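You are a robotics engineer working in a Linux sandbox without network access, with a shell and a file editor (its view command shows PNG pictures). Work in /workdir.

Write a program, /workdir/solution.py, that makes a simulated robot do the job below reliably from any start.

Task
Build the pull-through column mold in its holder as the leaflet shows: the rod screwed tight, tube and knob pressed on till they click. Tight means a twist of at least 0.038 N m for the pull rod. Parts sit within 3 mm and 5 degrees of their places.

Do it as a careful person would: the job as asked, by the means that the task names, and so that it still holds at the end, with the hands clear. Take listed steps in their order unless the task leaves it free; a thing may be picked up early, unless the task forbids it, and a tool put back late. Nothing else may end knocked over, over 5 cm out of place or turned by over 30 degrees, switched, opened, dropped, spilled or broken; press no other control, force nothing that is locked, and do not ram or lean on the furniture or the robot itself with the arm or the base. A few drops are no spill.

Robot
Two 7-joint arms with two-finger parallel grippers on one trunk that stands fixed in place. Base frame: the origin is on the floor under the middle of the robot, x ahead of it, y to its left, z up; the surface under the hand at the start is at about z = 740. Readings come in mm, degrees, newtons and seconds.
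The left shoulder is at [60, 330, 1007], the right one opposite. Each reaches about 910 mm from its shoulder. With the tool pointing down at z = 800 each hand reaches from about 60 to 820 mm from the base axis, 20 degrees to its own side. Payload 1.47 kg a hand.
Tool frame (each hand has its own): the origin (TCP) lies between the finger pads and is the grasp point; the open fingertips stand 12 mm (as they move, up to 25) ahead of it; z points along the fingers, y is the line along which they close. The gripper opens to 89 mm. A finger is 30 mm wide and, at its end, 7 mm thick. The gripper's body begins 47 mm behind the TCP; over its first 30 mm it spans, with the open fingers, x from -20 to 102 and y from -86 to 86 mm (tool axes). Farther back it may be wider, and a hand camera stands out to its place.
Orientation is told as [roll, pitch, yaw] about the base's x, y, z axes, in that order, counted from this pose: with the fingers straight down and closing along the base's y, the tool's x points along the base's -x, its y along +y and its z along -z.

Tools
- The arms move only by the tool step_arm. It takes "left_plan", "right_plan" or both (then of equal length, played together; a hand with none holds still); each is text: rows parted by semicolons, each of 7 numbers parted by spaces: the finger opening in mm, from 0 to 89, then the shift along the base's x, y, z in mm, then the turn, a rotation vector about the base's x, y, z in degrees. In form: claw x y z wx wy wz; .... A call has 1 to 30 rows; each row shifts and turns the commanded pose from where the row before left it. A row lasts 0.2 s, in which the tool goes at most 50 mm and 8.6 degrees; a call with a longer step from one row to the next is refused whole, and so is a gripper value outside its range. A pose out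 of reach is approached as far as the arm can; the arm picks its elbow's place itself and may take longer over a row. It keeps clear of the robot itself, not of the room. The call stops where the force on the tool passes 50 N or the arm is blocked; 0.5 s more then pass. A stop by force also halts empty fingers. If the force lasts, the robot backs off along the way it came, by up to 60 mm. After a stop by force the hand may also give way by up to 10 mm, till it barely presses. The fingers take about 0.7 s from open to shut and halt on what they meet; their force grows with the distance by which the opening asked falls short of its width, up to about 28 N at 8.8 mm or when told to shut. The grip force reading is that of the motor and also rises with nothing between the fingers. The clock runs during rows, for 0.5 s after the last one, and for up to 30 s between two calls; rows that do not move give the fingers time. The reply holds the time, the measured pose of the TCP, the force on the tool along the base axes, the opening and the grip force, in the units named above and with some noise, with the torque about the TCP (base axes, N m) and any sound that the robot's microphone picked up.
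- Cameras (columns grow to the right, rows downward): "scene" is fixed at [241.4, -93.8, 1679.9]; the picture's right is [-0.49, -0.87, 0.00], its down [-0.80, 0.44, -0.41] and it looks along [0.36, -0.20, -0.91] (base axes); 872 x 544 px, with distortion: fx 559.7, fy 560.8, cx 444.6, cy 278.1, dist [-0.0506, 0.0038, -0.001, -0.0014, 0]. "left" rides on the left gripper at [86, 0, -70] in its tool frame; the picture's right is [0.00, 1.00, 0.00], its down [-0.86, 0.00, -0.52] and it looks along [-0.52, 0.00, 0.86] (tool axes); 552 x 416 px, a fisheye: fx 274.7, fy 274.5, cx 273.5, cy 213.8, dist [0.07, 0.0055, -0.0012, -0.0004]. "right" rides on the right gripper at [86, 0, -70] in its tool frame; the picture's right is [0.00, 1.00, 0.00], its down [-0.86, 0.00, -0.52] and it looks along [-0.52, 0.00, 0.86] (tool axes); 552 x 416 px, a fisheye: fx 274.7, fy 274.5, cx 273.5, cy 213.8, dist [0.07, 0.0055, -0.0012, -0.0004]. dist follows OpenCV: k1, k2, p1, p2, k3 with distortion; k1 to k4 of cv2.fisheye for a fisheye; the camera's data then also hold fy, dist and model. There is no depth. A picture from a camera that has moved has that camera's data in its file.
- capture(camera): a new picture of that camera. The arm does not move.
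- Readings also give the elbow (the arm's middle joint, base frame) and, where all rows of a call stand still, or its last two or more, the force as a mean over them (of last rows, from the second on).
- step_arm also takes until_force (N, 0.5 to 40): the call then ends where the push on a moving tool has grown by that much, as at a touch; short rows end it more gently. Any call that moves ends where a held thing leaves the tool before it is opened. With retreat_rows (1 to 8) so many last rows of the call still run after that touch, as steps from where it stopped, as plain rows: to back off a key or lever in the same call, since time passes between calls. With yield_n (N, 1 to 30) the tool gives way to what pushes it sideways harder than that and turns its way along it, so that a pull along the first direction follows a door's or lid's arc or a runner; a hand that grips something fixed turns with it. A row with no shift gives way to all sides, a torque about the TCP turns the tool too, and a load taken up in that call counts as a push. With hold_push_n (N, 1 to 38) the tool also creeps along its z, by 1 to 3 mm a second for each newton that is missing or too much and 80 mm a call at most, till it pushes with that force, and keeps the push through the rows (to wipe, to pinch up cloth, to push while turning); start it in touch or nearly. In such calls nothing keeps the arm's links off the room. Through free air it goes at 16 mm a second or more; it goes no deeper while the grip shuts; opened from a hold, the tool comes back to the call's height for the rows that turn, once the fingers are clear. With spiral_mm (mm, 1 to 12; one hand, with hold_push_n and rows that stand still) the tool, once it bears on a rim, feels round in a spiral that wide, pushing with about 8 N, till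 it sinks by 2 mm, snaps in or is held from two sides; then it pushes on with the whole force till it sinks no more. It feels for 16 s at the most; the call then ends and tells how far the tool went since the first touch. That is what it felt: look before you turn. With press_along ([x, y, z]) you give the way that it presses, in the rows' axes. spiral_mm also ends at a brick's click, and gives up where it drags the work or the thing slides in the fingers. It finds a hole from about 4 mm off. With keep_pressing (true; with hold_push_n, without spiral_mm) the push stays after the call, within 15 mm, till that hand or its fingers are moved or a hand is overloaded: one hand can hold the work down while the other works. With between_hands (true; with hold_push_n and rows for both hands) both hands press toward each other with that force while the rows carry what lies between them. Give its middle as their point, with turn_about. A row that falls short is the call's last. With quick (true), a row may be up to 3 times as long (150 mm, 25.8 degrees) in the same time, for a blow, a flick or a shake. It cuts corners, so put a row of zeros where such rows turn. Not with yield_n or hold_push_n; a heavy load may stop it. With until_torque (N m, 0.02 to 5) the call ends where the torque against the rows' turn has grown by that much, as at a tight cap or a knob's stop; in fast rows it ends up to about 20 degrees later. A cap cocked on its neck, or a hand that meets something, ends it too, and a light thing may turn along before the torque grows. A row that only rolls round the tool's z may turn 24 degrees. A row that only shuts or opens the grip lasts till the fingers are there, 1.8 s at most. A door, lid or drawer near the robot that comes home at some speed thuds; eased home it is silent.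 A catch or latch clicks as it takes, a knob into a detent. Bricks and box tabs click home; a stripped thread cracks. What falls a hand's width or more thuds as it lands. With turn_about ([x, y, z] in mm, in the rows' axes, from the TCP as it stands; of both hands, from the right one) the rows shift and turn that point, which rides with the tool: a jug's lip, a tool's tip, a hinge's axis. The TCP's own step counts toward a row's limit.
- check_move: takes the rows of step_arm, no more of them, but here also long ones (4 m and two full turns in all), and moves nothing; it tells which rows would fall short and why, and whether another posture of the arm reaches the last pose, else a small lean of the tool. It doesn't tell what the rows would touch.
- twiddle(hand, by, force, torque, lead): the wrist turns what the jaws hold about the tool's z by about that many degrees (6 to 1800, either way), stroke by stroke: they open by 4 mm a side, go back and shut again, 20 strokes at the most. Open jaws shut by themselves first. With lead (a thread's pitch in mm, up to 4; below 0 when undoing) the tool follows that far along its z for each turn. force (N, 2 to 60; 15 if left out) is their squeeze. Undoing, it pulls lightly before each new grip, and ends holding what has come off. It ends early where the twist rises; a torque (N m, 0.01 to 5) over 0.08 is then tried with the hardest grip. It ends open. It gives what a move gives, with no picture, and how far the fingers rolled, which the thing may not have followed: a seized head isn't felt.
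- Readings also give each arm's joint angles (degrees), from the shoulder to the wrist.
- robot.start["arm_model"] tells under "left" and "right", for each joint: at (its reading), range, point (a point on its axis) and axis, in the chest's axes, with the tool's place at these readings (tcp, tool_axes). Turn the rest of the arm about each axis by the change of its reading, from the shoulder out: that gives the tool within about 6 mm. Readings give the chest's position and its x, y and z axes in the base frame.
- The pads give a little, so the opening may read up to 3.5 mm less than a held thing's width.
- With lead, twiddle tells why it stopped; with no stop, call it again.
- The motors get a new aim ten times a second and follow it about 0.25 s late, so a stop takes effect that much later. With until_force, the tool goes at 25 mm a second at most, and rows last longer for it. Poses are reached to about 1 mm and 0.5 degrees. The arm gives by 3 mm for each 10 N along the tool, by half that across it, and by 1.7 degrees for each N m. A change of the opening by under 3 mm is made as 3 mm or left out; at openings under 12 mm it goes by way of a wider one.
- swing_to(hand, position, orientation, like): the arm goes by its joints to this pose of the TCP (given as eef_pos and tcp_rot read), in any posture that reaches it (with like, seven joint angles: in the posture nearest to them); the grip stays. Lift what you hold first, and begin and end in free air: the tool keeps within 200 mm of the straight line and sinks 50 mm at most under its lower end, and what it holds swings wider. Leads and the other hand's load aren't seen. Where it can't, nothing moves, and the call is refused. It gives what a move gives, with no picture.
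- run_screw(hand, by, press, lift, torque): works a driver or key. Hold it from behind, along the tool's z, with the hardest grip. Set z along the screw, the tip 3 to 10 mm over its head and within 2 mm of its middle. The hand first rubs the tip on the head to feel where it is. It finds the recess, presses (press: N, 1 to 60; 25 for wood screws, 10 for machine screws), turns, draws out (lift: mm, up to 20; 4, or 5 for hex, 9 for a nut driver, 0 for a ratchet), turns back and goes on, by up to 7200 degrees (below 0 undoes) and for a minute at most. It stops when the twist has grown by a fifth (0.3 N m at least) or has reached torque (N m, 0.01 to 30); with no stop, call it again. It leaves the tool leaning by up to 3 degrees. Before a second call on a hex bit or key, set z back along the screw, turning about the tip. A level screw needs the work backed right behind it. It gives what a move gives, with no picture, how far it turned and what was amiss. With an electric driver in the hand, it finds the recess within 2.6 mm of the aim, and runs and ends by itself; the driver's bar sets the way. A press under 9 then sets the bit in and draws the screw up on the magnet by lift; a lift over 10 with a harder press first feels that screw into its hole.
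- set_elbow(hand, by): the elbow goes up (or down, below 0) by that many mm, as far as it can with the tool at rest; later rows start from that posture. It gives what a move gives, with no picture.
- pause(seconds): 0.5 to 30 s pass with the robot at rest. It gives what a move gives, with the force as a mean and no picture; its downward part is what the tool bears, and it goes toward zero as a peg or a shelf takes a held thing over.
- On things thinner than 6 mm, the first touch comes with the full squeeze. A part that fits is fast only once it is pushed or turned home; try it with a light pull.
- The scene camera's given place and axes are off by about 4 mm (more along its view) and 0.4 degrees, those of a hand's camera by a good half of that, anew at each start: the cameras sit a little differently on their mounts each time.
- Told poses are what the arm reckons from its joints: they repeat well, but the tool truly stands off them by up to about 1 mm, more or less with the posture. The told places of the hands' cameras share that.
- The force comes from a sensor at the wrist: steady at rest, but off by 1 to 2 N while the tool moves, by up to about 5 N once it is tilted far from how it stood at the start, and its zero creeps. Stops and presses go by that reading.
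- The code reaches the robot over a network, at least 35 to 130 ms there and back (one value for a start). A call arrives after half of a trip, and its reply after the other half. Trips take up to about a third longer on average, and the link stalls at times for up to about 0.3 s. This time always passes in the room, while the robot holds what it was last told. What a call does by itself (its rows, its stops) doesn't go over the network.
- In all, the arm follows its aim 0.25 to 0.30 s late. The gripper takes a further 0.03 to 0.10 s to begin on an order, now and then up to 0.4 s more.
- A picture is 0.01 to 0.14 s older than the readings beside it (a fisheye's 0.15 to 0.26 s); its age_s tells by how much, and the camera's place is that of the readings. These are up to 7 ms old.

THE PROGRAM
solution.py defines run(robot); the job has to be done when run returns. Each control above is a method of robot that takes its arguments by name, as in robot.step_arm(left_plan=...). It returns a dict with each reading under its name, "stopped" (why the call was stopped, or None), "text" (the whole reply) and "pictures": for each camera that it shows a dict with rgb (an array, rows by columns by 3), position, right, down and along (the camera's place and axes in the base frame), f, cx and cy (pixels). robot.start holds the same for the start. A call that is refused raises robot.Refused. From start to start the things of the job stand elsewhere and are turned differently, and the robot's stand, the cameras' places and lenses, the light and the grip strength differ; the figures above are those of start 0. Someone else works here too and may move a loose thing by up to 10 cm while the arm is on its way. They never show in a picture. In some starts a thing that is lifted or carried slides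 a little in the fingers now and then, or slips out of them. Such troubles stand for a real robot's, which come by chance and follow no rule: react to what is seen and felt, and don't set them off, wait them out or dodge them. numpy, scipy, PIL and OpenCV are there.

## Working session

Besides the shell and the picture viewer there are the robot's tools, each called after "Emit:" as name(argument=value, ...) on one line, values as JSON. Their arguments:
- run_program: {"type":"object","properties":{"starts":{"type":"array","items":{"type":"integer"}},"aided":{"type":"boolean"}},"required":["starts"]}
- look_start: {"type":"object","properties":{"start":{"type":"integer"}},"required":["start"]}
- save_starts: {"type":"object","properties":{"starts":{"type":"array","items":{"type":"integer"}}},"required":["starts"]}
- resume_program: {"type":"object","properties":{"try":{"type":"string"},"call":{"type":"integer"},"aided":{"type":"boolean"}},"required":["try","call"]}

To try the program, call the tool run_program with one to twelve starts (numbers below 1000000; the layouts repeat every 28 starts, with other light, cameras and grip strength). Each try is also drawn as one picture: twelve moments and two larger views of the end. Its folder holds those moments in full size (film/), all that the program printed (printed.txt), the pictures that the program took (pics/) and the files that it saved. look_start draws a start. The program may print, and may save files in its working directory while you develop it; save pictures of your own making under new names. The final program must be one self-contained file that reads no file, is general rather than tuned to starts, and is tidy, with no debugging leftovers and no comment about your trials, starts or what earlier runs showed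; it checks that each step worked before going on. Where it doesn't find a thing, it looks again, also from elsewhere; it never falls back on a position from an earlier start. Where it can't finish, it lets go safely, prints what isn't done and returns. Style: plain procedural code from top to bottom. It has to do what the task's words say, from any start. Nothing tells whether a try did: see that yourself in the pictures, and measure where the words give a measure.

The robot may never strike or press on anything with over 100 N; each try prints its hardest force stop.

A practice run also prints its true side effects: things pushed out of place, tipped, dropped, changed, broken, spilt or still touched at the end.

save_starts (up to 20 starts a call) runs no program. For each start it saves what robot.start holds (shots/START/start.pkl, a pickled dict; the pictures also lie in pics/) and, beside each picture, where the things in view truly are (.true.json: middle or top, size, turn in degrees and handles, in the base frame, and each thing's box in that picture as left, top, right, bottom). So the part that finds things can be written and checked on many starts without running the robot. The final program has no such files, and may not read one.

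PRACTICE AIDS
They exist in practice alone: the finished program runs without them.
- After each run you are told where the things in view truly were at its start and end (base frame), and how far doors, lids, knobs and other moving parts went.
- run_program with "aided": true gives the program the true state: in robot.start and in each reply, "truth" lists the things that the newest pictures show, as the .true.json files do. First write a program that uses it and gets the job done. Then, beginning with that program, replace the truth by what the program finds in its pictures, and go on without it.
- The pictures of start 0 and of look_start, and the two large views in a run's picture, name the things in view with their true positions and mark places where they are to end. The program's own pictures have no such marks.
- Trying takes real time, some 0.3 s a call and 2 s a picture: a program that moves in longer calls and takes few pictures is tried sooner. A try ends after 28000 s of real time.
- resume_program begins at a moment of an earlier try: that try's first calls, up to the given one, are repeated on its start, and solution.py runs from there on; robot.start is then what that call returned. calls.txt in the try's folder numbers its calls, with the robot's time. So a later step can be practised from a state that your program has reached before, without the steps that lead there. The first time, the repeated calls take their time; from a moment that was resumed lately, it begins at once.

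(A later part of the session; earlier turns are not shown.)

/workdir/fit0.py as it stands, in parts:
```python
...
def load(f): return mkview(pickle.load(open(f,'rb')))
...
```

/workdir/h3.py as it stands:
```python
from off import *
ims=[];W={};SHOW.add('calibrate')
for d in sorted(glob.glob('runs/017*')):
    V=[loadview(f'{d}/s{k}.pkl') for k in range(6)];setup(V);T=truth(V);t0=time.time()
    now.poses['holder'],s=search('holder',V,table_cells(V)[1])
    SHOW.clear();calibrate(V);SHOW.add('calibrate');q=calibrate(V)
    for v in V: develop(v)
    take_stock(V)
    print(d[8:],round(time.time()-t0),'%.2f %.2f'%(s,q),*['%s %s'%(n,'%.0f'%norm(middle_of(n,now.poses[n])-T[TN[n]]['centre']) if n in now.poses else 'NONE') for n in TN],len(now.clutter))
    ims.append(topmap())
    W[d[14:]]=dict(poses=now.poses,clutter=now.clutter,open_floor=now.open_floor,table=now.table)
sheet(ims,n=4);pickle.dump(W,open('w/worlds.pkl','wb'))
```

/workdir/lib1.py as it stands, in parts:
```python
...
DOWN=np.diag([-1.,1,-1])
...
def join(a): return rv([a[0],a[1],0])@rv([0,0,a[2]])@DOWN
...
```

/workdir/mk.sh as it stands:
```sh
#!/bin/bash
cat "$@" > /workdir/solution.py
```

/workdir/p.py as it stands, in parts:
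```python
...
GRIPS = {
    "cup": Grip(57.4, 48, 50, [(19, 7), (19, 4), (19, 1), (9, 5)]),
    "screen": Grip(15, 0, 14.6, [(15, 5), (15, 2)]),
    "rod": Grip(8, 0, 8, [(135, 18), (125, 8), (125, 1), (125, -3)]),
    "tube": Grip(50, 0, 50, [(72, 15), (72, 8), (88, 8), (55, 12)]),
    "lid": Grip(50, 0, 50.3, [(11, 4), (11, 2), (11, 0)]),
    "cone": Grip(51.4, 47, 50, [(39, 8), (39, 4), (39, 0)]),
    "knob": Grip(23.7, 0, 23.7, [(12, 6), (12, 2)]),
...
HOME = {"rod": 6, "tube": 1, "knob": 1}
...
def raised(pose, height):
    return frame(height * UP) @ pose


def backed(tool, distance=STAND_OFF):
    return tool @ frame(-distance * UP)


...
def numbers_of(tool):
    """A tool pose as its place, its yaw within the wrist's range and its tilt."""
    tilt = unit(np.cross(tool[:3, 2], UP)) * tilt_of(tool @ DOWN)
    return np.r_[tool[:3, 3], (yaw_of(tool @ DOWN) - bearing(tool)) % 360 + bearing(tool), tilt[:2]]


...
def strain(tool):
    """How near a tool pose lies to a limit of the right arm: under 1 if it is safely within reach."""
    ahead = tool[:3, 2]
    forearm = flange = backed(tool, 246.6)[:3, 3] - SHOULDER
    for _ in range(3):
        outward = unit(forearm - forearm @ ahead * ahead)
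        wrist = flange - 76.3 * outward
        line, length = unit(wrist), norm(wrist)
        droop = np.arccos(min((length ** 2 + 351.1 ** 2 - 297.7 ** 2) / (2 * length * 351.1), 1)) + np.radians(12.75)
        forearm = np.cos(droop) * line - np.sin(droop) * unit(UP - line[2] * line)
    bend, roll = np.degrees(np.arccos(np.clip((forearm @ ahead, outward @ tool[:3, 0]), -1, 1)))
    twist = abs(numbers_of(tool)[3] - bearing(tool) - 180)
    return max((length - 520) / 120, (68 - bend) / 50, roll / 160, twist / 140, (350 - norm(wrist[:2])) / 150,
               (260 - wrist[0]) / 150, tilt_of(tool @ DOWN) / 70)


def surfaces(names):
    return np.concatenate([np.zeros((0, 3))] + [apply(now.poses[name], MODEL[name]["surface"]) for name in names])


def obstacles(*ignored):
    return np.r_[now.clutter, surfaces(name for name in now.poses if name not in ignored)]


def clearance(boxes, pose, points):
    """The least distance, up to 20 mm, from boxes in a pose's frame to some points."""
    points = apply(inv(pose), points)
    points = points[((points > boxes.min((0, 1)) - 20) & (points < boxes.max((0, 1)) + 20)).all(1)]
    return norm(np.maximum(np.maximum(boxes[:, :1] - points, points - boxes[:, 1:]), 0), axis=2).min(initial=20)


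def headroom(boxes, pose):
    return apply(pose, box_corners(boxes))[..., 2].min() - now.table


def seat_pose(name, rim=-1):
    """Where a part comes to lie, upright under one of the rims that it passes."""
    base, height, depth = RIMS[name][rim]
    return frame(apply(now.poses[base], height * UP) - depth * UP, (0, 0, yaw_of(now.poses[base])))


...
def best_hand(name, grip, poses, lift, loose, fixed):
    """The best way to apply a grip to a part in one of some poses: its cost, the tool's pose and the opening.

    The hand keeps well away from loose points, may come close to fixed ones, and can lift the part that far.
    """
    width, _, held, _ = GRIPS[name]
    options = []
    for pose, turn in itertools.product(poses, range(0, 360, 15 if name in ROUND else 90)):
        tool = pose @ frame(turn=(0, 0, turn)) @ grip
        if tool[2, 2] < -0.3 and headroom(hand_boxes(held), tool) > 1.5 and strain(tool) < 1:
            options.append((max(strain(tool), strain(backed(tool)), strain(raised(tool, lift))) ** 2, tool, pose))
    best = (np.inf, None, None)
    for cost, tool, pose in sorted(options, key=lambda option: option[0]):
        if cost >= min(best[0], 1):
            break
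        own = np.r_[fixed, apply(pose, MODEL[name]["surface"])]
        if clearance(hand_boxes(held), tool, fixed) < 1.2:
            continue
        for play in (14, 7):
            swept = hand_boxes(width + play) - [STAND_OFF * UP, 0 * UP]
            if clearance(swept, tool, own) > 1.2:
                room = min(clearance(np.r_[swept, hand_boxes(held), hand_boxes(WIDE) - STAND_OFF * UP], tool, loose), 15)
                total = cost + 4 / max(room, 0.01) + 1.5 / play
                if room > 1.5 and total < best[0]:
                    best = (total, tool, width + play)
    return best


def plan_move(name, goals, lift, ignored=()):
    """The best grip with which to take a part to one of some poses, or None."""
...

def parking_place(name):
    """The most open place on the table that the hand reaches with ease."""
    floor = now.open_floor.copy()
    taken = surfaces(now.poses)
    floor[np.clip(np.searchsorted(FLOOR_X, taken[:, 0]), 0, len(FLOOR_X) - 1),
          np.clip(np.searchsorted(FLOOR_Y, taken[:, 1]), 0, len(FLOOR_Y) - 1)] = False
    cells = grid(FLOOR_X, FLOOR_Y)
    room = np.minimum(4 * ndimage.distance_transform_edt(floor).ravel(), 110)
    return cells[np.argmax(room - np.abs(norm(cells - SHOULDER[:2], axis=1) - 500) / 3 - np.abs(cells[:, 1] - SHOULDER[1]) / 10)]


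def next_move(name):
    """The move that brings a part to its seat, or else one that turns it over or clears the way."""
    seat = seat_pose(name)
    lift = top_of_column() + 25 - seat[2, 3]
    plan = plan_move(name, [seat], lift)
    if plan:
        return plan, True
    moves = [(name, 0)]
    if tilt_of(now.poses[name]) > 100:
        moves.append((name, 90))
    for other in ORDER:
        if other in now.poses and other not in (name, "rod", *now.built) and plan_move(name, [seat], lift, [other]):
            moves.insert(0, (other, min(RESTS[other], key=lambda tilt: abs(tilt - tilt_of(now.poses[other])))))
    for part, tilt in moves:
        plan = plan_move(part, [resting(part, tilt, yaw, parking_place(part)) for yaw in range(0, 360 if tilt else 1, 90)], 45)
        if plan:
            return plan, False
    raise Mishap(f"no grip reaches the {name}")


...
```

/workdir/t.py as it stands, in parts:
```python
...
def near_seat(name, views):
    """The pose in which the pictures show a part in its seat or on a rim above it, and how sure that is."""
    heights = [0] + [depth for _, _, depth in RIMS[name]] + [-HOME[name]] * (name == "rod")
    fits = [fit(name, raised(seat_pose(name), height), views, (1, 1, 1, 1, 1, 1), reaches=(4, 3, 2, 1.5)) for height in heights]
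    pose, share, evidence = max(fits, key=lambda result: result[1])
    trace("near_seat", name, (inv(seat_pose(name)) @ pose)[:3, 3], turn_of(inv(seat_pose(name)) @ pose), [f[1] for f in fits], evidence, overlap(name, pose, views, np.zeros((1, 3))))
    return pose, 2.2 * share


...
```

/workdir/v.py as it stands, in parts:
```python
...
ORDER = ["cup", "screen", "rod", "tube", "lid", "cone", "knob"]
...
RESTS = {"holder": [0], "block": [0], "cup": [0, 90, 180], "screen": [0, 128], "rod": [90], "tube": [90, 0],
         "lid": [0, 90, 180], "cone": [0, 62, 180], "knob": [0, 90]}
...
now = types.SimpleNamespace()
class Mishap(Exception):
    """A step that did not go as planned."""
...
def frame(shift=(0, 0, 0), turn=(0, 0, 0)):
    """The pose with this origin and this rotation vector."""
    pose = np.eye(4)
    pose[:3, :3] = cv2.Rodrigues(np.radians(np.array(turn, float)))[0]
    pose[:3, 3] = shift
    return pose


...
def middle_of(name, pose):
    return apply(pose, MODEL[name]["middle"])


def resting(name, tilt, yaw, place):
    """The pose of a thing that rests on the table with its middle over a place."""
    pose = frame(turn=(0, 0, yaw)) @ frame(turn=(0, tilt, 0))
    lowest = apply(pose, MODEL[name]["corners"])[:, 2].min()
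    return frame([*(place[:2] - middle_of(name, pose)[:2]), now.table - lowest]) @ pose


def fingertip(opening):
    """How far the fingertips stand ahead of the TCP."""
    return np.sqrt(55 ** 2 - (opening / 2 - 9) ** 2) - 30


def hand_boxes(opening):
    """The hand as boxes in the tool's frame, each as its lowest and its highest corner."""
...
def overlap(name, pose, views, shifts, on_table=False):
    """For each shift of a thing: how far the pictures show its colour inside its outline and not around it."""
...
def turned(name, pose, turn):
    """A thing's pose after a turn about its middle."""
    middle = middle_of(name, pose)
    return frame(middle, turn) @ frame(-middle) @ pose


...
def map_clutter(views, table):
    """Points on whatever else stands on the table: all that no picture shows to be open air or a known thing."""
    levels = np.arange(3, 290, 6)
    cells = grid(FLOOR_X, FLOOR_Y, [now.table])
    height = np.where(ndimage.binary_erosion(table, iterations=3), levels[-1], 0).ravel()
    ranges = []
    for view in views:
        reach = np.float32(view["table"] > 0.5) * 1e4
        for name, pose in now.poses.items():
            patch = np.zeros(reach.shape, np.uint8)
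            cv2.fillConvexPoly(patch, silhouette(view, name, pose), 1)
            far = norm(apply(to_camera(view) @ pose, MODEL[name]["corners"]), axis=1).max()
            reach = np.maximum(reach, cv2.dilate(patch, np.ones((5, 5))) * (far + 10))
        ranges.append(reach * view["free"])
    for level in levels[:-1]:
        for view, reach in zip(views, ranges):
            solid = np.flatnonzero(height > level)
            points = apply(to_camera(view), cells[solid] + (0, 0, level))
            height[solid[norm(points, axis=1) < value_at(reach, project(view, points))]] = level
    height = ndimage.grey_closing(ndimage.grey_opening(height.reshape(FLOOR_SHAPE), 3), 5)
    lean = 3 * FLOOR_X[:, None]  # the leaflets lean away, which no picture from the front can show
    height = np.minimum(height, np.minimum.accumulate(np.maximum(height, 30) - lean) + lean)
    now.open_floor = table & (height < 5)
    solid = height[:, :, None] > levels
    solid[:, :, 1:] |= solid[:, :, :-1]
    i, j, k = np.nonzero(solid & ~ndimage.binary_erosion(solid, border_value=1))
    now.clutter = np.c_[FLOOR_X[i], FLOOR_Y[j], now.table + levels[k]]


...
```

View /workdir/w/a.png

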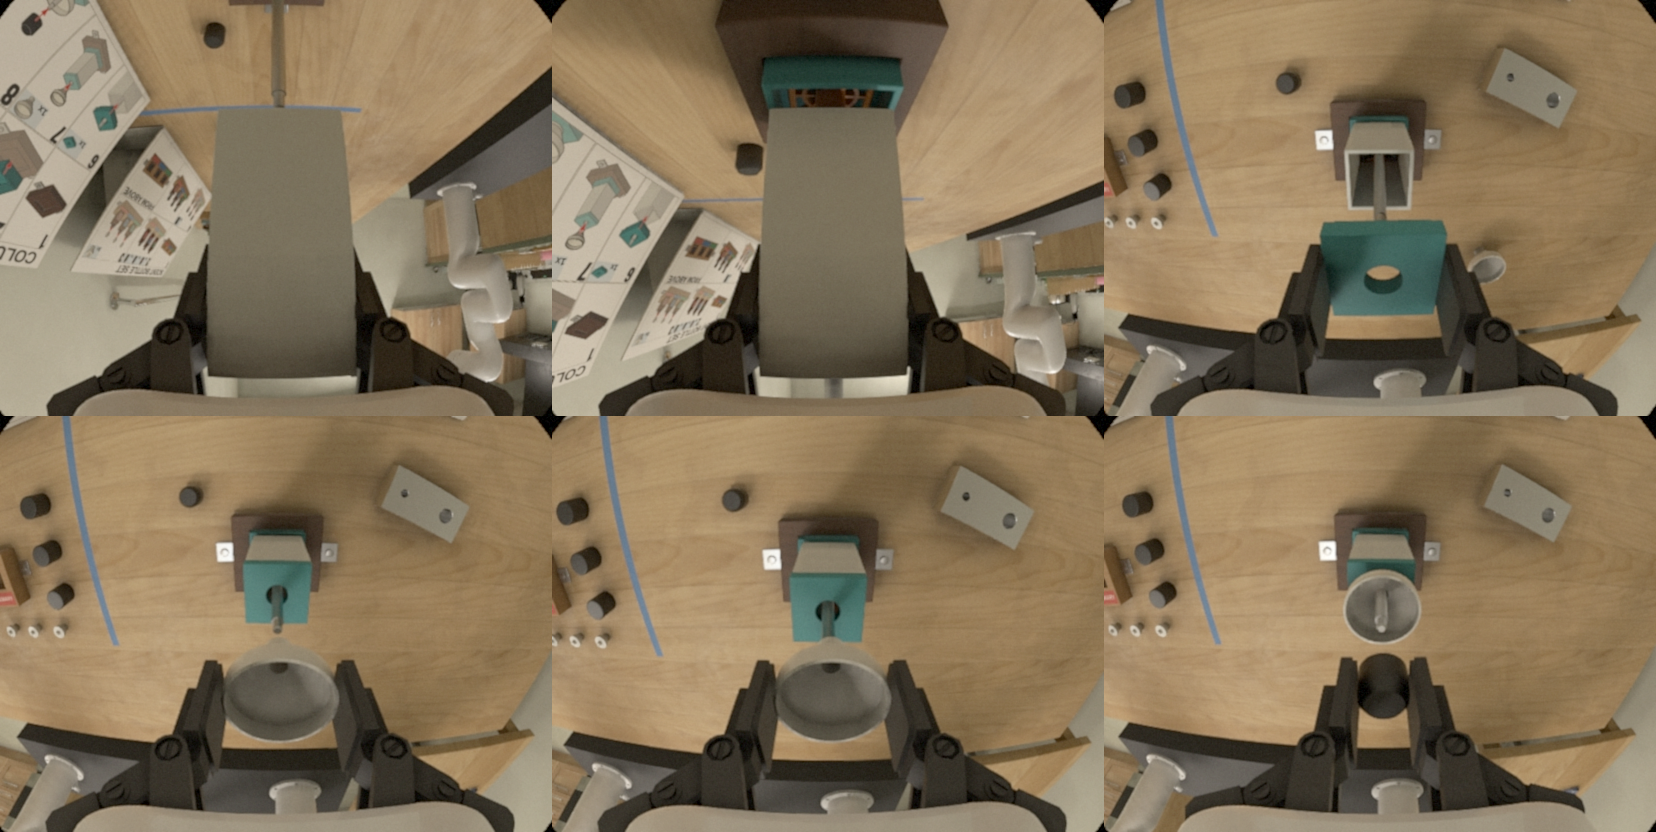

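```bash
cd /workdir; python - <<'E'
s=open('t.py').read()
s=s.replace("""heights = [0] + [depth for _, _, depth in RIMS[name]] + [-HOME[name]] * (name == "rod")""","""heights = {0, -HOME.get(name, 0), *(depth for _, _, depth in RIMS[name])} - {-1}""")
s=s.replace("""    return pose, 2.2 * share
""","""    return pose, 2 * share if name == "rod" else share + overlap(name, pose, views, np.zeros((1, 3)))[0] + 0.2
""")
open('t.py','w').write(s)
E
python h3.py 2>&1 | cut -c1-150
```

```text
0 calibrate [85.88 -0.93 -73.07] [0.00 -0.01 -0.00] [587.59 -279.58 738.25] -0.01 [0.92 0.89 0.95 0.96 0.92 0.92 0.81 0.82 0.80 0.74 0.86 0.74 0.81 0.
_start1 8 1.83 0.88 cup 1 lid 1 screen 2 knob 2 tube 1 cone 1 block 2 rod 1 50315
0 calibrate [83.44 -0.04 -70.60] [-0.00 0.00 0.00] [588.42 -380.27 738.56] 0.11 [0.94 0.74 0.95 0.97 0.78 0.93 0.70 0.77 0.76 0.77 0.77 0.67 0.81 0.76
_start10 9 1.88 0.83 cup 0 lid 2 screen 3 knob 1 tube 1 cone 1 block 1 rod 1 56121
0 calibrate [85.45 -0.08 -70.97] [-0.00 -0.00 -0.00] [687.99 -280.43 739.34] -0.06 [0.91 0.91 0.92 0.85 0.77 0.91 0.69 0.83 0.59 0.71 0.78 0.65 0.78 0
_start12 8 1.59 0.82 cup 1 lid 1 screen 3 knob 1 tube 1 cone 1 block 1 rod 1 33259
0 calibrate [86.05 0.64 -75.05] [0.02 0.01 0.00] [687.98 -280.26 739.38] -0.08 [0.93 0.94 0.93 0.85 0.77 0.85 0.63 0.76 0.62 0.77 0.73 0.61 0.75 0.79 
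_start17 8 1.59 0.81 cup 1 lid 1 screen 4 knob 1 tube 1 cone 2 block 1 rod 1 33342
0 calibrate [83.86 -1.59 -71.56] [0.01 -0.01 -0.01] [588.87 -279.15 739.42] 0.02 [0.88 0.88 0.94 0.90 0.91 0.46 0.83 0.80 0.77 0.75 0.79 0.69 0.86 0.7
_start18 9 1.69 0.82 cup 2 lid 1 screen 4 knob 1 tube 1 cone 2 block 1 rod 1 52057
0 calibrate [84.25 0.36 -68.17] [-0.00 -0.00 -0.00] [639.89 -279.32 738.97] -0.10 [0.96 0.86 0.97 0.95 0.84 0.54 0.71 0.83 0.69 0.74 0.65 0.62 0.75 0.
_start2 9 1.78 0.81 cup 2 lid 2 screen 5 knob 3 tube 2 cone 2 block 1 rod 2 34646
0 calibrate [87.96 2.92 -74.09] [0.00 -0.02 -0.00] [587.19 -279.58 738.43] -0.18 [0.97 0.88 0.91 0.96 0.91 0.88 0.78 0.89 0.83 0.83 0.79 0.71 0.87 0.8
_start20 8 1.84 0.88 cup 1 lid 1 screen 4 knob 2 tube 2 cone 2 block 2 rod 2 50330
0 calibrate [83.95 0.53 -69.34] [-0.01 -0.00 0.00] [588.89 -280.02 738.54] 0.01 [0.83 0.73 0.87 0.96 0.91 0.93 0.72 0.80 0.71 0.71 0.72 0.64 0.76 0.73
_start21 8 1.57 0.82 cup 1 lid 1 screen 3 knob 1 tube 1 cone 2 block 1 rod 1 51261
0 calibrate [84.76 1.49 -70.03] [0.01 -0.00 -0.00] [587.96 -379.02 738.10] -0.09 [0.95 0.77 0.84 0.94 0.85 0.85 0.68 0.80 0.75 0.80 0.73 0.65 0.80 0.8
_start23 9 1.76 0.83 cup 2 lid 2 screen 2 knob 2 tube 1 cone 2 block 2 rod 2 54594
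0 calibrate [83.04 0.78 -67.19] [-0.02 -0.01 -0.00] [587.72 -280.04 737.97] -0.23 [0.78 0.78 0.72 0.98 0.77 0.80 0.79 0.84 0.75 0.71 0.79 0.65 0.80 0.
_start24 8 1.21 0.79 cup 1 lid 1 screen 3 knob 3 tube 2 cone 2 block 2 rod 3 51398
0 calibrate [83.96 1.72 -67.28] [0.00 -0.00 0.00] [691.01 -279.04 740.04] -0.00 [0.96 0.82 0.95 0.84 0.62 0.90 0.67 0.79 0.57 0.72 0.64 0.59 0.76 0.78
_start25 8 1.52 0.78 cup 4 lid 4 screen 5 knob 4 tube 3 cone 4 block 4 rod 3 33021
0 calibrate [84.14 0.94 -67.00] [0.03 0.04 0.02] [590.39 -279.71 739.28] -0.19 [0.79 0.85 0.89 0.85 0.72 0.53 0.65 0.79 0.74 0.74 0.71 0.62 0.76 0.73 
_start26 8 1.44 0.76 cup 2 lid 2 screen 1 knob 2 tube 3 cone 2 block 3 rod 2 49532
```

View /workdir/w/a.png

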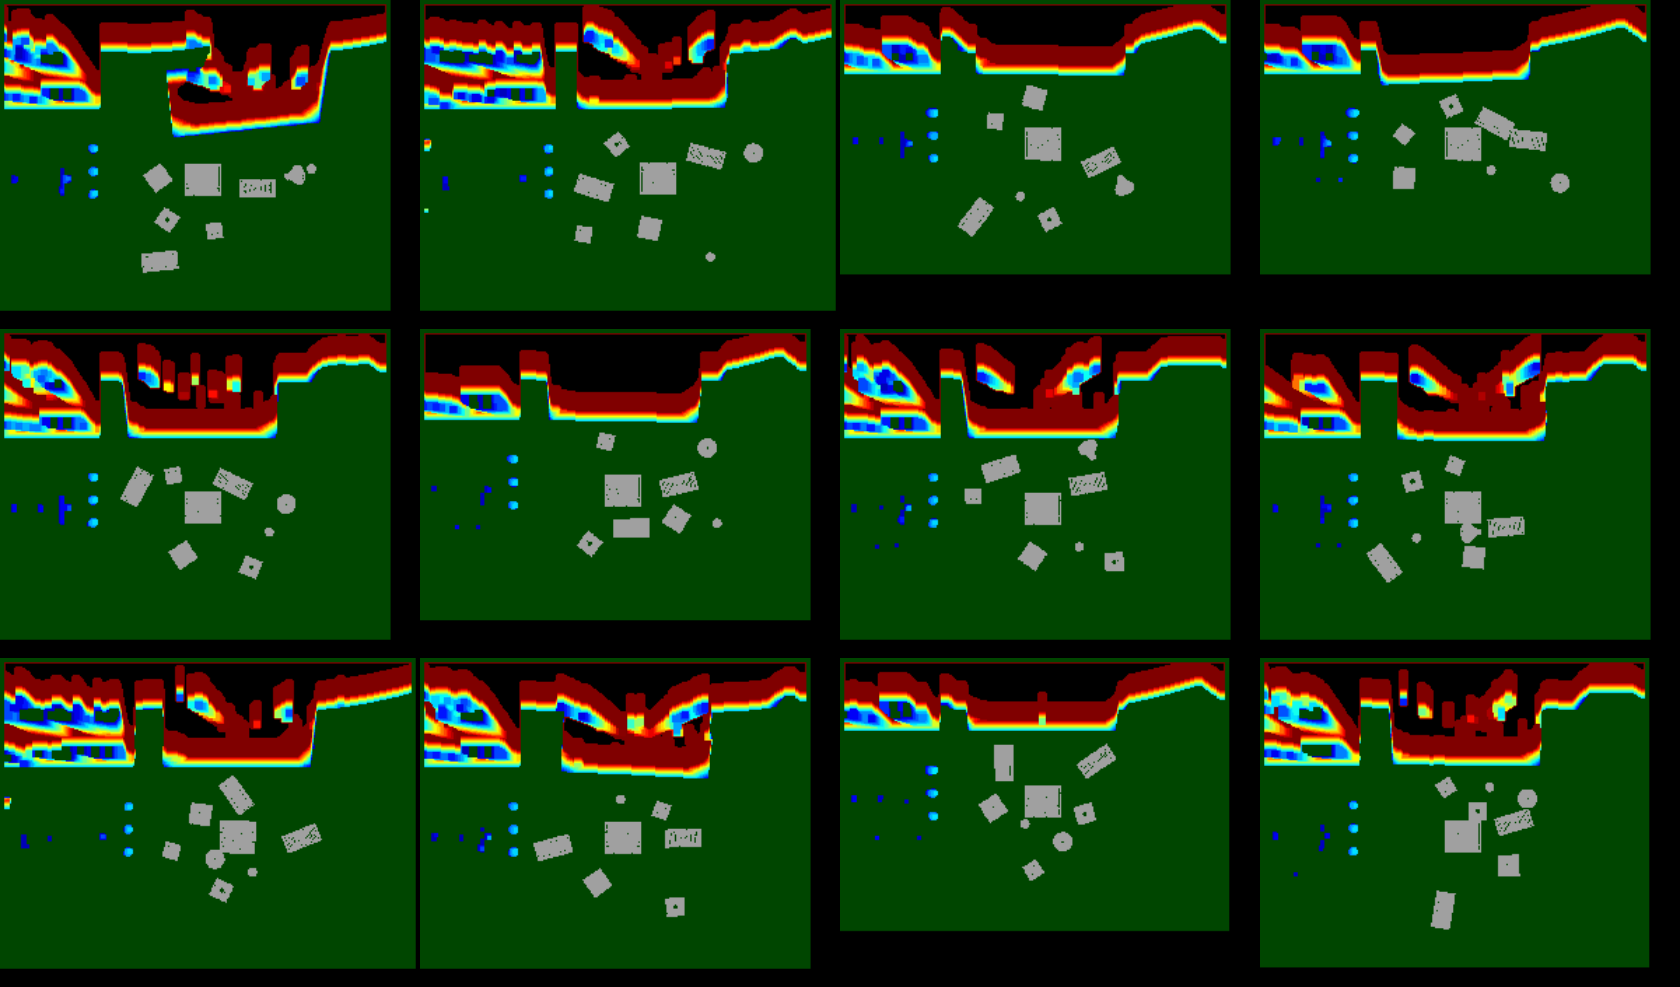

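```bash
cd /workdir
cat > h6.py <<'E'
from off import *
W=pickle.load(open('w/worlds.pkl','rb'))
for s,w in W.items():
    if len(sys.argv)>1 and s not in sys.argv[1:]: continue
    now.poses=dict(w['poses']);now.clutter=w['clutter'];now.open_floor=w['open_floor'];now.table=w['table'];now.built=[];now.load=None
    out=[];t0=time.time()
    for name in ORDER:
        for k in range(3):
            try: plan,seat=next_move(name)
            except Mishap as e: out.append('FAIL '+name);plan=None;break
            a,b=numbers_of(plan.take),numbers_of(plan.put)
            out.append('%s%s y%d t%d o%d>y%d t%d'%(plan.name,'' if seat else '(PARK)',a[3],norm(a[4:]),plan.opening-GRIPS[plan.name].width,b[3],norm(b[4:])))
            now.poses[plan.name]=plan.put@inv(plan.grip)
            if seat: break
        now.poses[name]=raised(seat_pose(name),-HOME.get(name,0));now.built.append(name)
    print(s,'%.0fs'%(time.time()-t0),' | '.join(out))
E
python h6.py
```

```text
1 2s cup y125 t0 o14>y179 t0 | screen y187 t14 o14>y179 t14 | rod y135 t0 o14>y194 t0 | tube y276 t44 o14>y269 t44 | lid y145 t0 o14>y179 t0 | cone y110 t35 o14>y239 t29 | knob y108 t0 o14>y194 t0
10 3s cup y78 t0 o14>y180 t0 | screen y171 t14 o14>y180 t14 | rod y105 t0 o14>y195 t0 | tube y252 t59 o14>y90 t29 | lid y218 t0 o14>y180 t0 | cone y39 t0 o14>y195 t0 | knob y142 t14 o14>y120 t14
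12 2s cup y163 t15 o14>y269 t14 | screen y174 t15 o14>y269 t14 | rod y150 t0 o14>y104 t0 | tube y143 t59 o14>y89 t29 | lid y116 t0 o14>y179 t0 | cone y186 t62 o14>y89 t0 | knob y186 t15 o14>y89 t14
17 4s cup y177 t0 o14>y179 t0 | screen y141 t0 o14>y179 t0 | rod y120 t15 o14>y134 t14 | tube y242 t45 o14>y89 t45 | lid(PARK) y294 t30 o14>y270 t29 | lid y270 t0 o14>y179 t0 | cone y97 t1 o14>y89 t0 | knob y113 t0 o14>y89 t0
18 2s cup y124 t0 o14>y180 t0 | screen y191 t0 o14>y180 t0 | rod y134 t0 o14>y165 t0 | tube y151 t45 o14>y270 t45 | lid y67 t0 o14>y180 t0 | cone y187 t0 o14>y195 t0 | knob y113 t0 o14>y195 t0
2 2s cup y147 t0 o14>y179 t0 | screen y76 t15 o14>y269 t14 | rod y150 t0 o14>y164 t0 | tube y271 t59 o14>y269 t29 | lid y142 t0 o14>y179 t0 | cone y159 t14 o14>y134 t14 | knob y81 t0 o14>y149 t0
20 4s cup y144 t0 o14>y179 t0 | screen y181 t0 o14>y179 t0 | rod y149 t0 o14>y194 t0 | tube y107 t44 o14>y269 t45 | lid y92 t0 o14>y179 t0 | FAIL cone | knob y173 t14 o14>y239 t14
21 3s cup y173 t0 o14>y180 t0 | screen y249 t0 o14>y180 t0 | rod y194 t0 o14>y195 t0 | tube y216 t29 o14>y270 t59 | lid y193 t0 o14>y180 t0 | cone y246 t39 o14>y135 t45 | knob y187 t0 o14>y180 t0
23 5s cup y171 t0 o14>y179 t0 | screen y164 t14 o14>y179 t14 | rod y194 t0 o14>y149 t0 | FAIL tube | lid y64 t0 o14>y179 t0 | cone y93 t0 o14>y194 t0 | knob y68 t0 o14>y164 t0
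24 8s cone(PARK) y210 t15 o14>y119 t14 | cup y124 t0 o14>y179 t0 | screen y249 t0 o14>y179 t0 | rod y135 t0 o14>y194 t0 | tube y104 t45 o14>y269 t45 | lid y93 t0 o14>y179 t0 | cone y119 t0 o14>y194 t0 | knob y232 t0 o14>y194 t0
25 3s cup y213 t0 o14>y179 t0 | screen y122 t0 o14>y179 t0 | rod y179 t15 o14>y224 t14 | tube y181 t60 o14>y89 t29 | lid y195 t0 o14>y179 t0 | cone y187 t0 o14>y89 t0 | knob y322 t15 o14>y89 t14
26 3s cup y92 t0 o14>y179 t0 | screen y122 t0 o14>y179 t0 | rod y195 t0 o14>y194 t0 | tube y170 t29 o14>y269 t59 | lid y180 t0 o14>y179 t0 | cone y165 t0 o14>y194 t0 | knob y243 t0 o14>y179 t0
```

```bash
cd /workdir; cat > h7.py <<'E'
from off import *
W=pickle.load(open('w/worlds.pkl','rb'))
def world(s,upto):
    w=W[s];now.poses=dict(w['poses']);now.clutter=w['clutter'];now.open_floor=w['open_floor'];now.table=w['table'];now.built=[];now.load=None
    for name in ORDER[:ORDER.index(upto)]: now.poses[name]=raised(seat_pose(name),-HOME.get(name,0));now.built.append(name)
def G(name,h,d,p): return frame(h*UP,(0,p,0))@backed(DOWN,fingertip(GRIPS[name].held)-d)
world('1','screen');fx=['holder',*now.built];loose,fixed=obstacles('screen',*fx),surfaces(fx)
for p in (0,15,-15):
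    print(p,best_hand('screen',G('screen',15,5,p),[now.poses['screen']],45,loose,fixed)[::2],best_hand('screen',G('screen',15,5,p),[seat_pose('screen')],45,loose,fixed)[::2])
print(now.poses['screen'])
for s,name in (('23','tube'),('20','cone')):
    world(s,name);fx=['holder',*now.built];P=now.poses[name];print(name,middle_of(name,P),P[:3,2],now.poses['holder'][:3,3]);res=[]
    for pose in ([P,turned(name,P,180*P[:3,0])] if name=='tube' else [P]):
      for h,d in GRIPS[name].spots:
        for p in range(-165,181,15):
          for t in range(0,360,15 if name in ROUND else 90):
            tool=pose@frame(turn=(0,0,t))@G(name,h,d,p)
            if tool[2,2]<-.3 and headroom(hand_boxes(50),tool)>1.5 and strain(tool)<1.2:
                sw=np.r_[hand_boxes(GRIPS[name].width+7)-[STAND_OFF*UP,0*UP],hand_boxes(50)]
                c={k:clearance(sw,tool,surfaces([k])) for k in now.poses};c['clutter']=clearance(sw,tool,now.clutter);c['hov']=clearance(hand_boxes(89),backed(tool),obstacles(name))
                res.append((min(c.values()),h,d,p,t,numbers_of(tool)[3:].round(),round(strain(tool),2),{k:round(float(v),1) for k,v in c.items() if v<3}))
    for r in sorted(res,key=lambda r:-r[0])[:12]: print(*r[1:])
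E
python h7.py
```

```text
0 (np.float64(1.0749200547238598), 29) (np.float64(0.7975850868847508), 22)
15 (np.float64(0.931338399878017), 29) (np.float64(0.9244531744578649), 22)
-15 (np.float64(0.5407395839508544), 29) (np.float64(0.5806600111687239), 22)
[[   0.99   -0.13   -0.    440.49]
 [   0.13    0.99    0.01 -312.95]
 [   0.     -0.01    1.    738.58]
 [   0.      0.      0.      1.  ]]
tube [ 707.71 -375.11  764.43] [-0.82 -0.58  0.  ] [ 587.96 -379.02  738.1 ]
72 15 -105 0 [215.  -9.  12.] 0.74 {'tube': 0.0, 'clutter': 0.0}
72 15 -90 0 [215.  -0.  -0.] 0.36 {'tube': 0.0}
72 15 -75 0 [215.   8. -12.] 0.72 {'tube': 0.0}
72 15 -60 0 [215.  17. -25.] 0.88 {'tube': 0.0, 'rod': 0.0, 'hov': 0.0}
72 15 -45 0 [215.  26. -37.] 0.75 {'tube': 0.0, 'rod': 0.0, 'hov': 0.0}
72 15 -30 0 [215.  34. -49.] 0.89 {'cup': 0.0, 'tube': 0.0, 'rod': 0.0, 'hov': 0.0}
72 15 60 180 [ 35.  17. -25.] 1.0 {'tube': 0.0, 'rod': 0.0, 'hov': 0.0}
72 15 75 180 [ 35.   8. -12.] 1.0 {'tube': 0.0}
72 15 90 180 [35. -0. -0.] 1.0 {'tube': 0.0}
72 15 105 180 [35. -9. 12.] 1.0 {'tube': 0.0}
72 8 -105 0 [215.  -9.  12.] 0.76 {'tube': 0.0, 'clutter': 0.0}
72 8 -90 0 [215.  -0.  -0.] 0.35 {'tube': 0.0}
cone [ 749.35 -413.91  756.38] [0.78 0.41 0.47] [ 587.19 -279.58  738.43]
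39 8 -105 0 [ 28.  20. -38.] 1.04 {'block': 0.0, 'cone': 0.0, 'clutter': 0.0}
39 8 -105 15 [ 30.  34. -30.] 1.02 {'block': 1.3, 'cone': 0.0, 'clutter': 0.0}
39 8 -105 345 [ 26.   6. -45.] 1.07 {'block': 0.0, 'cone': 0.0, 'clutter': 0.0}
39 8 -90 0 [ 28.  13. -25.] 1.04 {'cone': 0.0, 'clutter': 0.0}
39 8 -90 15 [ 32.  27. -17.] 1.01 {'cone': 0.0, 'clutter': 0.0}
39 8 -75 0 [ 28.   6. -11.] 1.04 {'cone': 0.0, 'clutter': 0.0}
39 8 -75 15 [34. 19. -4.] 1.0 {'cone': 0.0, 'clutter': 0.0}
39 8 -75 345 [ 22.  -7. -18.] 1.08 {'cone': 0.0, 'clutter': 0.0}
39 8 -60 0 [28. -1.  2.] 1.04 {'cone': 0.0, 'clutter': 0.0, 'hov': 1.3}
39 8 -60 330 [ 13. -25.  -7.] 1.15 {'cone': 0.0, 'clutter': 2.7}
39 8 -60 345 [ 21. -13.  -4.] 1.09 {'cone': 0.0, 'clutter': 0.0}
39 8 -45 330 [ 10. -28.   8.] 1.2 {'cone': 0.0, 'clutter': 0.0, 'hov': 0.0}
```

```bash
cd /workdir; python - <<'E'
s=open('p.py').read()
s=s.replace("(68 - bend) / 50","(48 - bend) / 30")
s=s.replace("""            options.append((max(strain(tool), strain(backed(tool)), strain(raised(tool, lift))) ** 2, tool, pose))
""","""            worst = max(strain(tool), strain(backed(tool)), strain(raised(tool, lift)))
            if worst < 1:
                options.append((worst ** 4 + abs(numbers_of(tool)[3] - 180) / 600, tool, pose))
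""").replace("if cost >= min(best[0], 1):","if cost + 0.37 >= best[0]:")
s=s.replace("[(39, 8), (39, 4), (39, 0)]","[(39, 8), (39, 4), (30, 5), (30, 0)]")
a=s.index("    moves = [(name, 0)]");b=s.index("    raise Mishap(f\"no grip")
s=s[:a]+'''    blocking = [other for other in ORDER if other in now.poses and other not in (name, "rod", *now.built)
                and plan_move(name, [seat], lift, [other])]
    for part in (*blocking, name):
        for tilt in RESTS[part]:
            spot = parking_place(part)
            plan = plan_move(part, [resting(part, tilt, yaw, spot) for yaw in range(0, 360 if tilt else 1, 90)], 45)
            if plan:
                return plan, False
'''+s[b:]
s=s.replace("def parking_place(name):","def parking_place():").replace("            spot = parking_place(part)\n","").replace("    for part in (*blocking, name):","    spot = parking_place()\n    for part in (*blocking, name):")
open('p.py','w').write(s)
s=open('v.py').read()
s=s.replace("np.maximum(height, 30) - lean","np.maximum(height, 12) - lean")
open('v.py','w').write(s)
E
python h3.py >/dev/null; python h6.py; ./mk.sh v.py p.py t.py dev.py
```

```text
1 1s cup y215 t0 o14>y179 t0 | screen y187 t0 o14>y179 t0 | rod y180 t0 o14>y179 t0 | tube y276 t45 o14>y269 t44 | lid y145 t0 o14>y179 t0 | cone y110 t35 o14>y134 t29 | knob y183 t0 o14>y179 t0
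10 1s cup y168 t0 o14>y180 t0 | screen y171 t0 o14>y180 t0 | rod y180 t0 o14>y180 t0 | tube y252 t59 o14>y90 t29 | lid y218 t0 o14>y180 t0 | cone y174 t14 o14>y180 t14 | knob y187 t0 o14>y180 t0
12 1s cup y163 t15 o14>y269 t14 | screen y174 t15 o14>y269 t14 | rod y180 t0 o14>y179 t0 | tube y143 t59 o14>y89 t29 | lid y206 t0 o14>y179 t0 | cone y186 t62 o14>y179 t0 | knob y186 t0 o14>y179 t0
17 1s cup y177 t0 o14>y179 t0 | screen y141 t0 o14>y179 t0 | rod y180 t15 o14>y179 t14 | tube y242 t45 o14>y89 t45 | lid(PARK) y294 t30 o14>y180 t29 | lid y180 t0 o14>y179 t0 | cone y172 t1 o14>y179 t0 | knob y173 t0 o14>y179 t0
18 0s cup y214 t0 o14>y180 t0 | screen y191 t0 o14>y180 t0 | rod y179 t0 o14>y180 t0 | tube y151 t45 o14>y270 t45 | lid y157 t0 o14>y180 t0 | cone y187 t0 o14>y180 t0 | knob y173 t0 o14>y180 t0
2 1s cup y147 t0 o14>y179 t0 | screen y166 t15 o14>y269 t14 | rod y180 t0 o14>y179 t0 | tube y271 t59 o14>y269 t29 | lid y142 t0 o14>y179 t0 | cone y173 t14 o14>y179 t14 | knob y186 t0 o14>y179 t0
20 4s cup y144 t0 o14>y179 t0 | screen y181 t0 o14>y179 t0 | rod y179 t0 o14>y179 t0 | tube y107 t44 o14>y269 t45 | lid y182 t0 o14>y179 t0 | cone(PARK) y208 t27 o14>y183 t31 | cone y169 t33 o14>y134 t29 | knob y173 t0 o14>y179 t0
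21 1s cup y173 t0 o14>y180 t0 | screen y249 t0 o14>y180 t0 | rod y179 t0 o14>y180 t0 | tube y216 t29 o14>y270 t59 | lid y193 t0 o14>y180 t0 | cone y256 t29 o7>y150 t45 | knob y187 t0 o14>y180 t0
23 3s cup y171 t0 o14>y179 t0 | screen y165 t0 o14>y179 t0 | rod y179 t0 o14>y179 t0 | tube(PARK) y215 t14 o14>y270 t14 | tube y89 t45 o14>y89 t45 | lid y154 t0 o14>y179 t0 | cone y183 t0 o14>y179 t0 | knob y173 t0 o14>y179 t0
24 4s cone(PARK) y179 t0 o14>y180 t0 | cup y214 t0 o14>y179 t0 | screen y159 t0 o14>y179 t0 | rod y180 t0 o14>y179 t0 | tube y104 t45 o14>y269 t45 | lid y183 t0 o14>y179 t0 | cone y180 t0 o14>y179 t0 | knob y232 t0 o14>y179 t0
25 1s cup y213 t0 o14>y179 t0 | screen y212 t0 o14>y179 t0 | rod y179 t15 o14>y179 t14 | tube y181 t60 o14>y89 t29 | lid y195 t0 o14>y179 t0 | cone y172 t0 o14>y179 t0 | knob y142 t30 o14>y149 t29
26 1s cup y92 t0 o14>y179 t0 | screen y122 t0 o14>y179 t0 | rod y180 t0 o14>y179 t0 | tube y170 t29 o14>y269 t59 | lid y180 t0 o14>y179 t0 | cone y180 t0 o14>y179 t0 | knob y243 t0 o14>y179 t0
```

Emit:
run_program(starts=[0])

```text
start 0: the program ran to its end; ended at 617 s after 342 calls; force stops 0; side effects: none; picture: runs/019_start0/film.png
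truly, at the start (base frame, mm): foot cup middle [464.0, -240.0, 752.0], turned 70.0 degrees; pattern screen middle [739.0, -302.0, 750.0], turned 38.0 degrees; guide lid middle [616.0, -412.0, 748.0], turned 88.0 degrees; pouring cone middle [472.0, -429.0, 762.0], turned 146.0 degrees; pull rod middle [715.0, -413.0, 821.0], turned 72.0 degrees; square tube middle [669.0, -52.0, 765.0], turned -28.0 degrees; pull knob middle [706.0, -186.0, 751.0], turned 46.0 degrees; dripper middle [533.0, 60.0, 752.0], turned 90.0 degrees; bottle cap middle [593.0, 30.0, 755.0], turned 90.0 degrees; dripper middle [533.0, 120.0, 752.0], turned 90.0 degrees; bottle cap middle [658.0, 30.0, 755.0], turned 90.0 degrees; dripper middle [533.0, 180.0, 752.0], turned 90.0 degrees; bottle cap middle [723.0, 30.0, 755.0], turned 90.0 degrees; parts block middle [705.0, -443.0, 755.0], turned -108.0 degrees
truly, at the end (base frame, mm): foot cup middle [638.0, -280.0, 762.0], turned 90.0 degrees; pattern screen middle [639.0, -279.0, 765.0], turned 91.0 degrees; guide lid middle [639.0, -280.0, 861.0], turned 89.0 degrees; pouring cone middle [639.0, -280.0, 877.0], turned 152.0 degrees; pull rod middle [639.0, -279.0, 843.0], turned 72.0 degrees; square tube middle [638.0, -280.0, 809.0], turned 90.0 degrees; pull knob middle [639.0, -279.0, 921.0], turned 54.0 degrees; parts block middle [705.0, -443.0, 755.0], turned -108.0 degrees; column mold leaflet middle [916.0, -283.0, 873.0], turned -92.0 degrees; rosemary scent bottle middle [548.0, 395.0, 788.0], turned -87.0 degrees; spearmint scent bottle middle [638.0, 415.0, 788.0], turned -86.0 degrees; bottle cap middle [658.0, 30.0, 755.0], turned 90.0 degrees; bottle cap middle [593.0, 30.0, 755.0], turned 90.0 degrees; bottle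 cap middle [723.0, 30.0, 755.0], turned 90.0 degrees; dripper middle [533.0, 180.0, 752.0], turned 90.0 degrees; notched rail middle [523.0, 605.0, 750.0], turned -90.0 degrees
The column mold is built.
```

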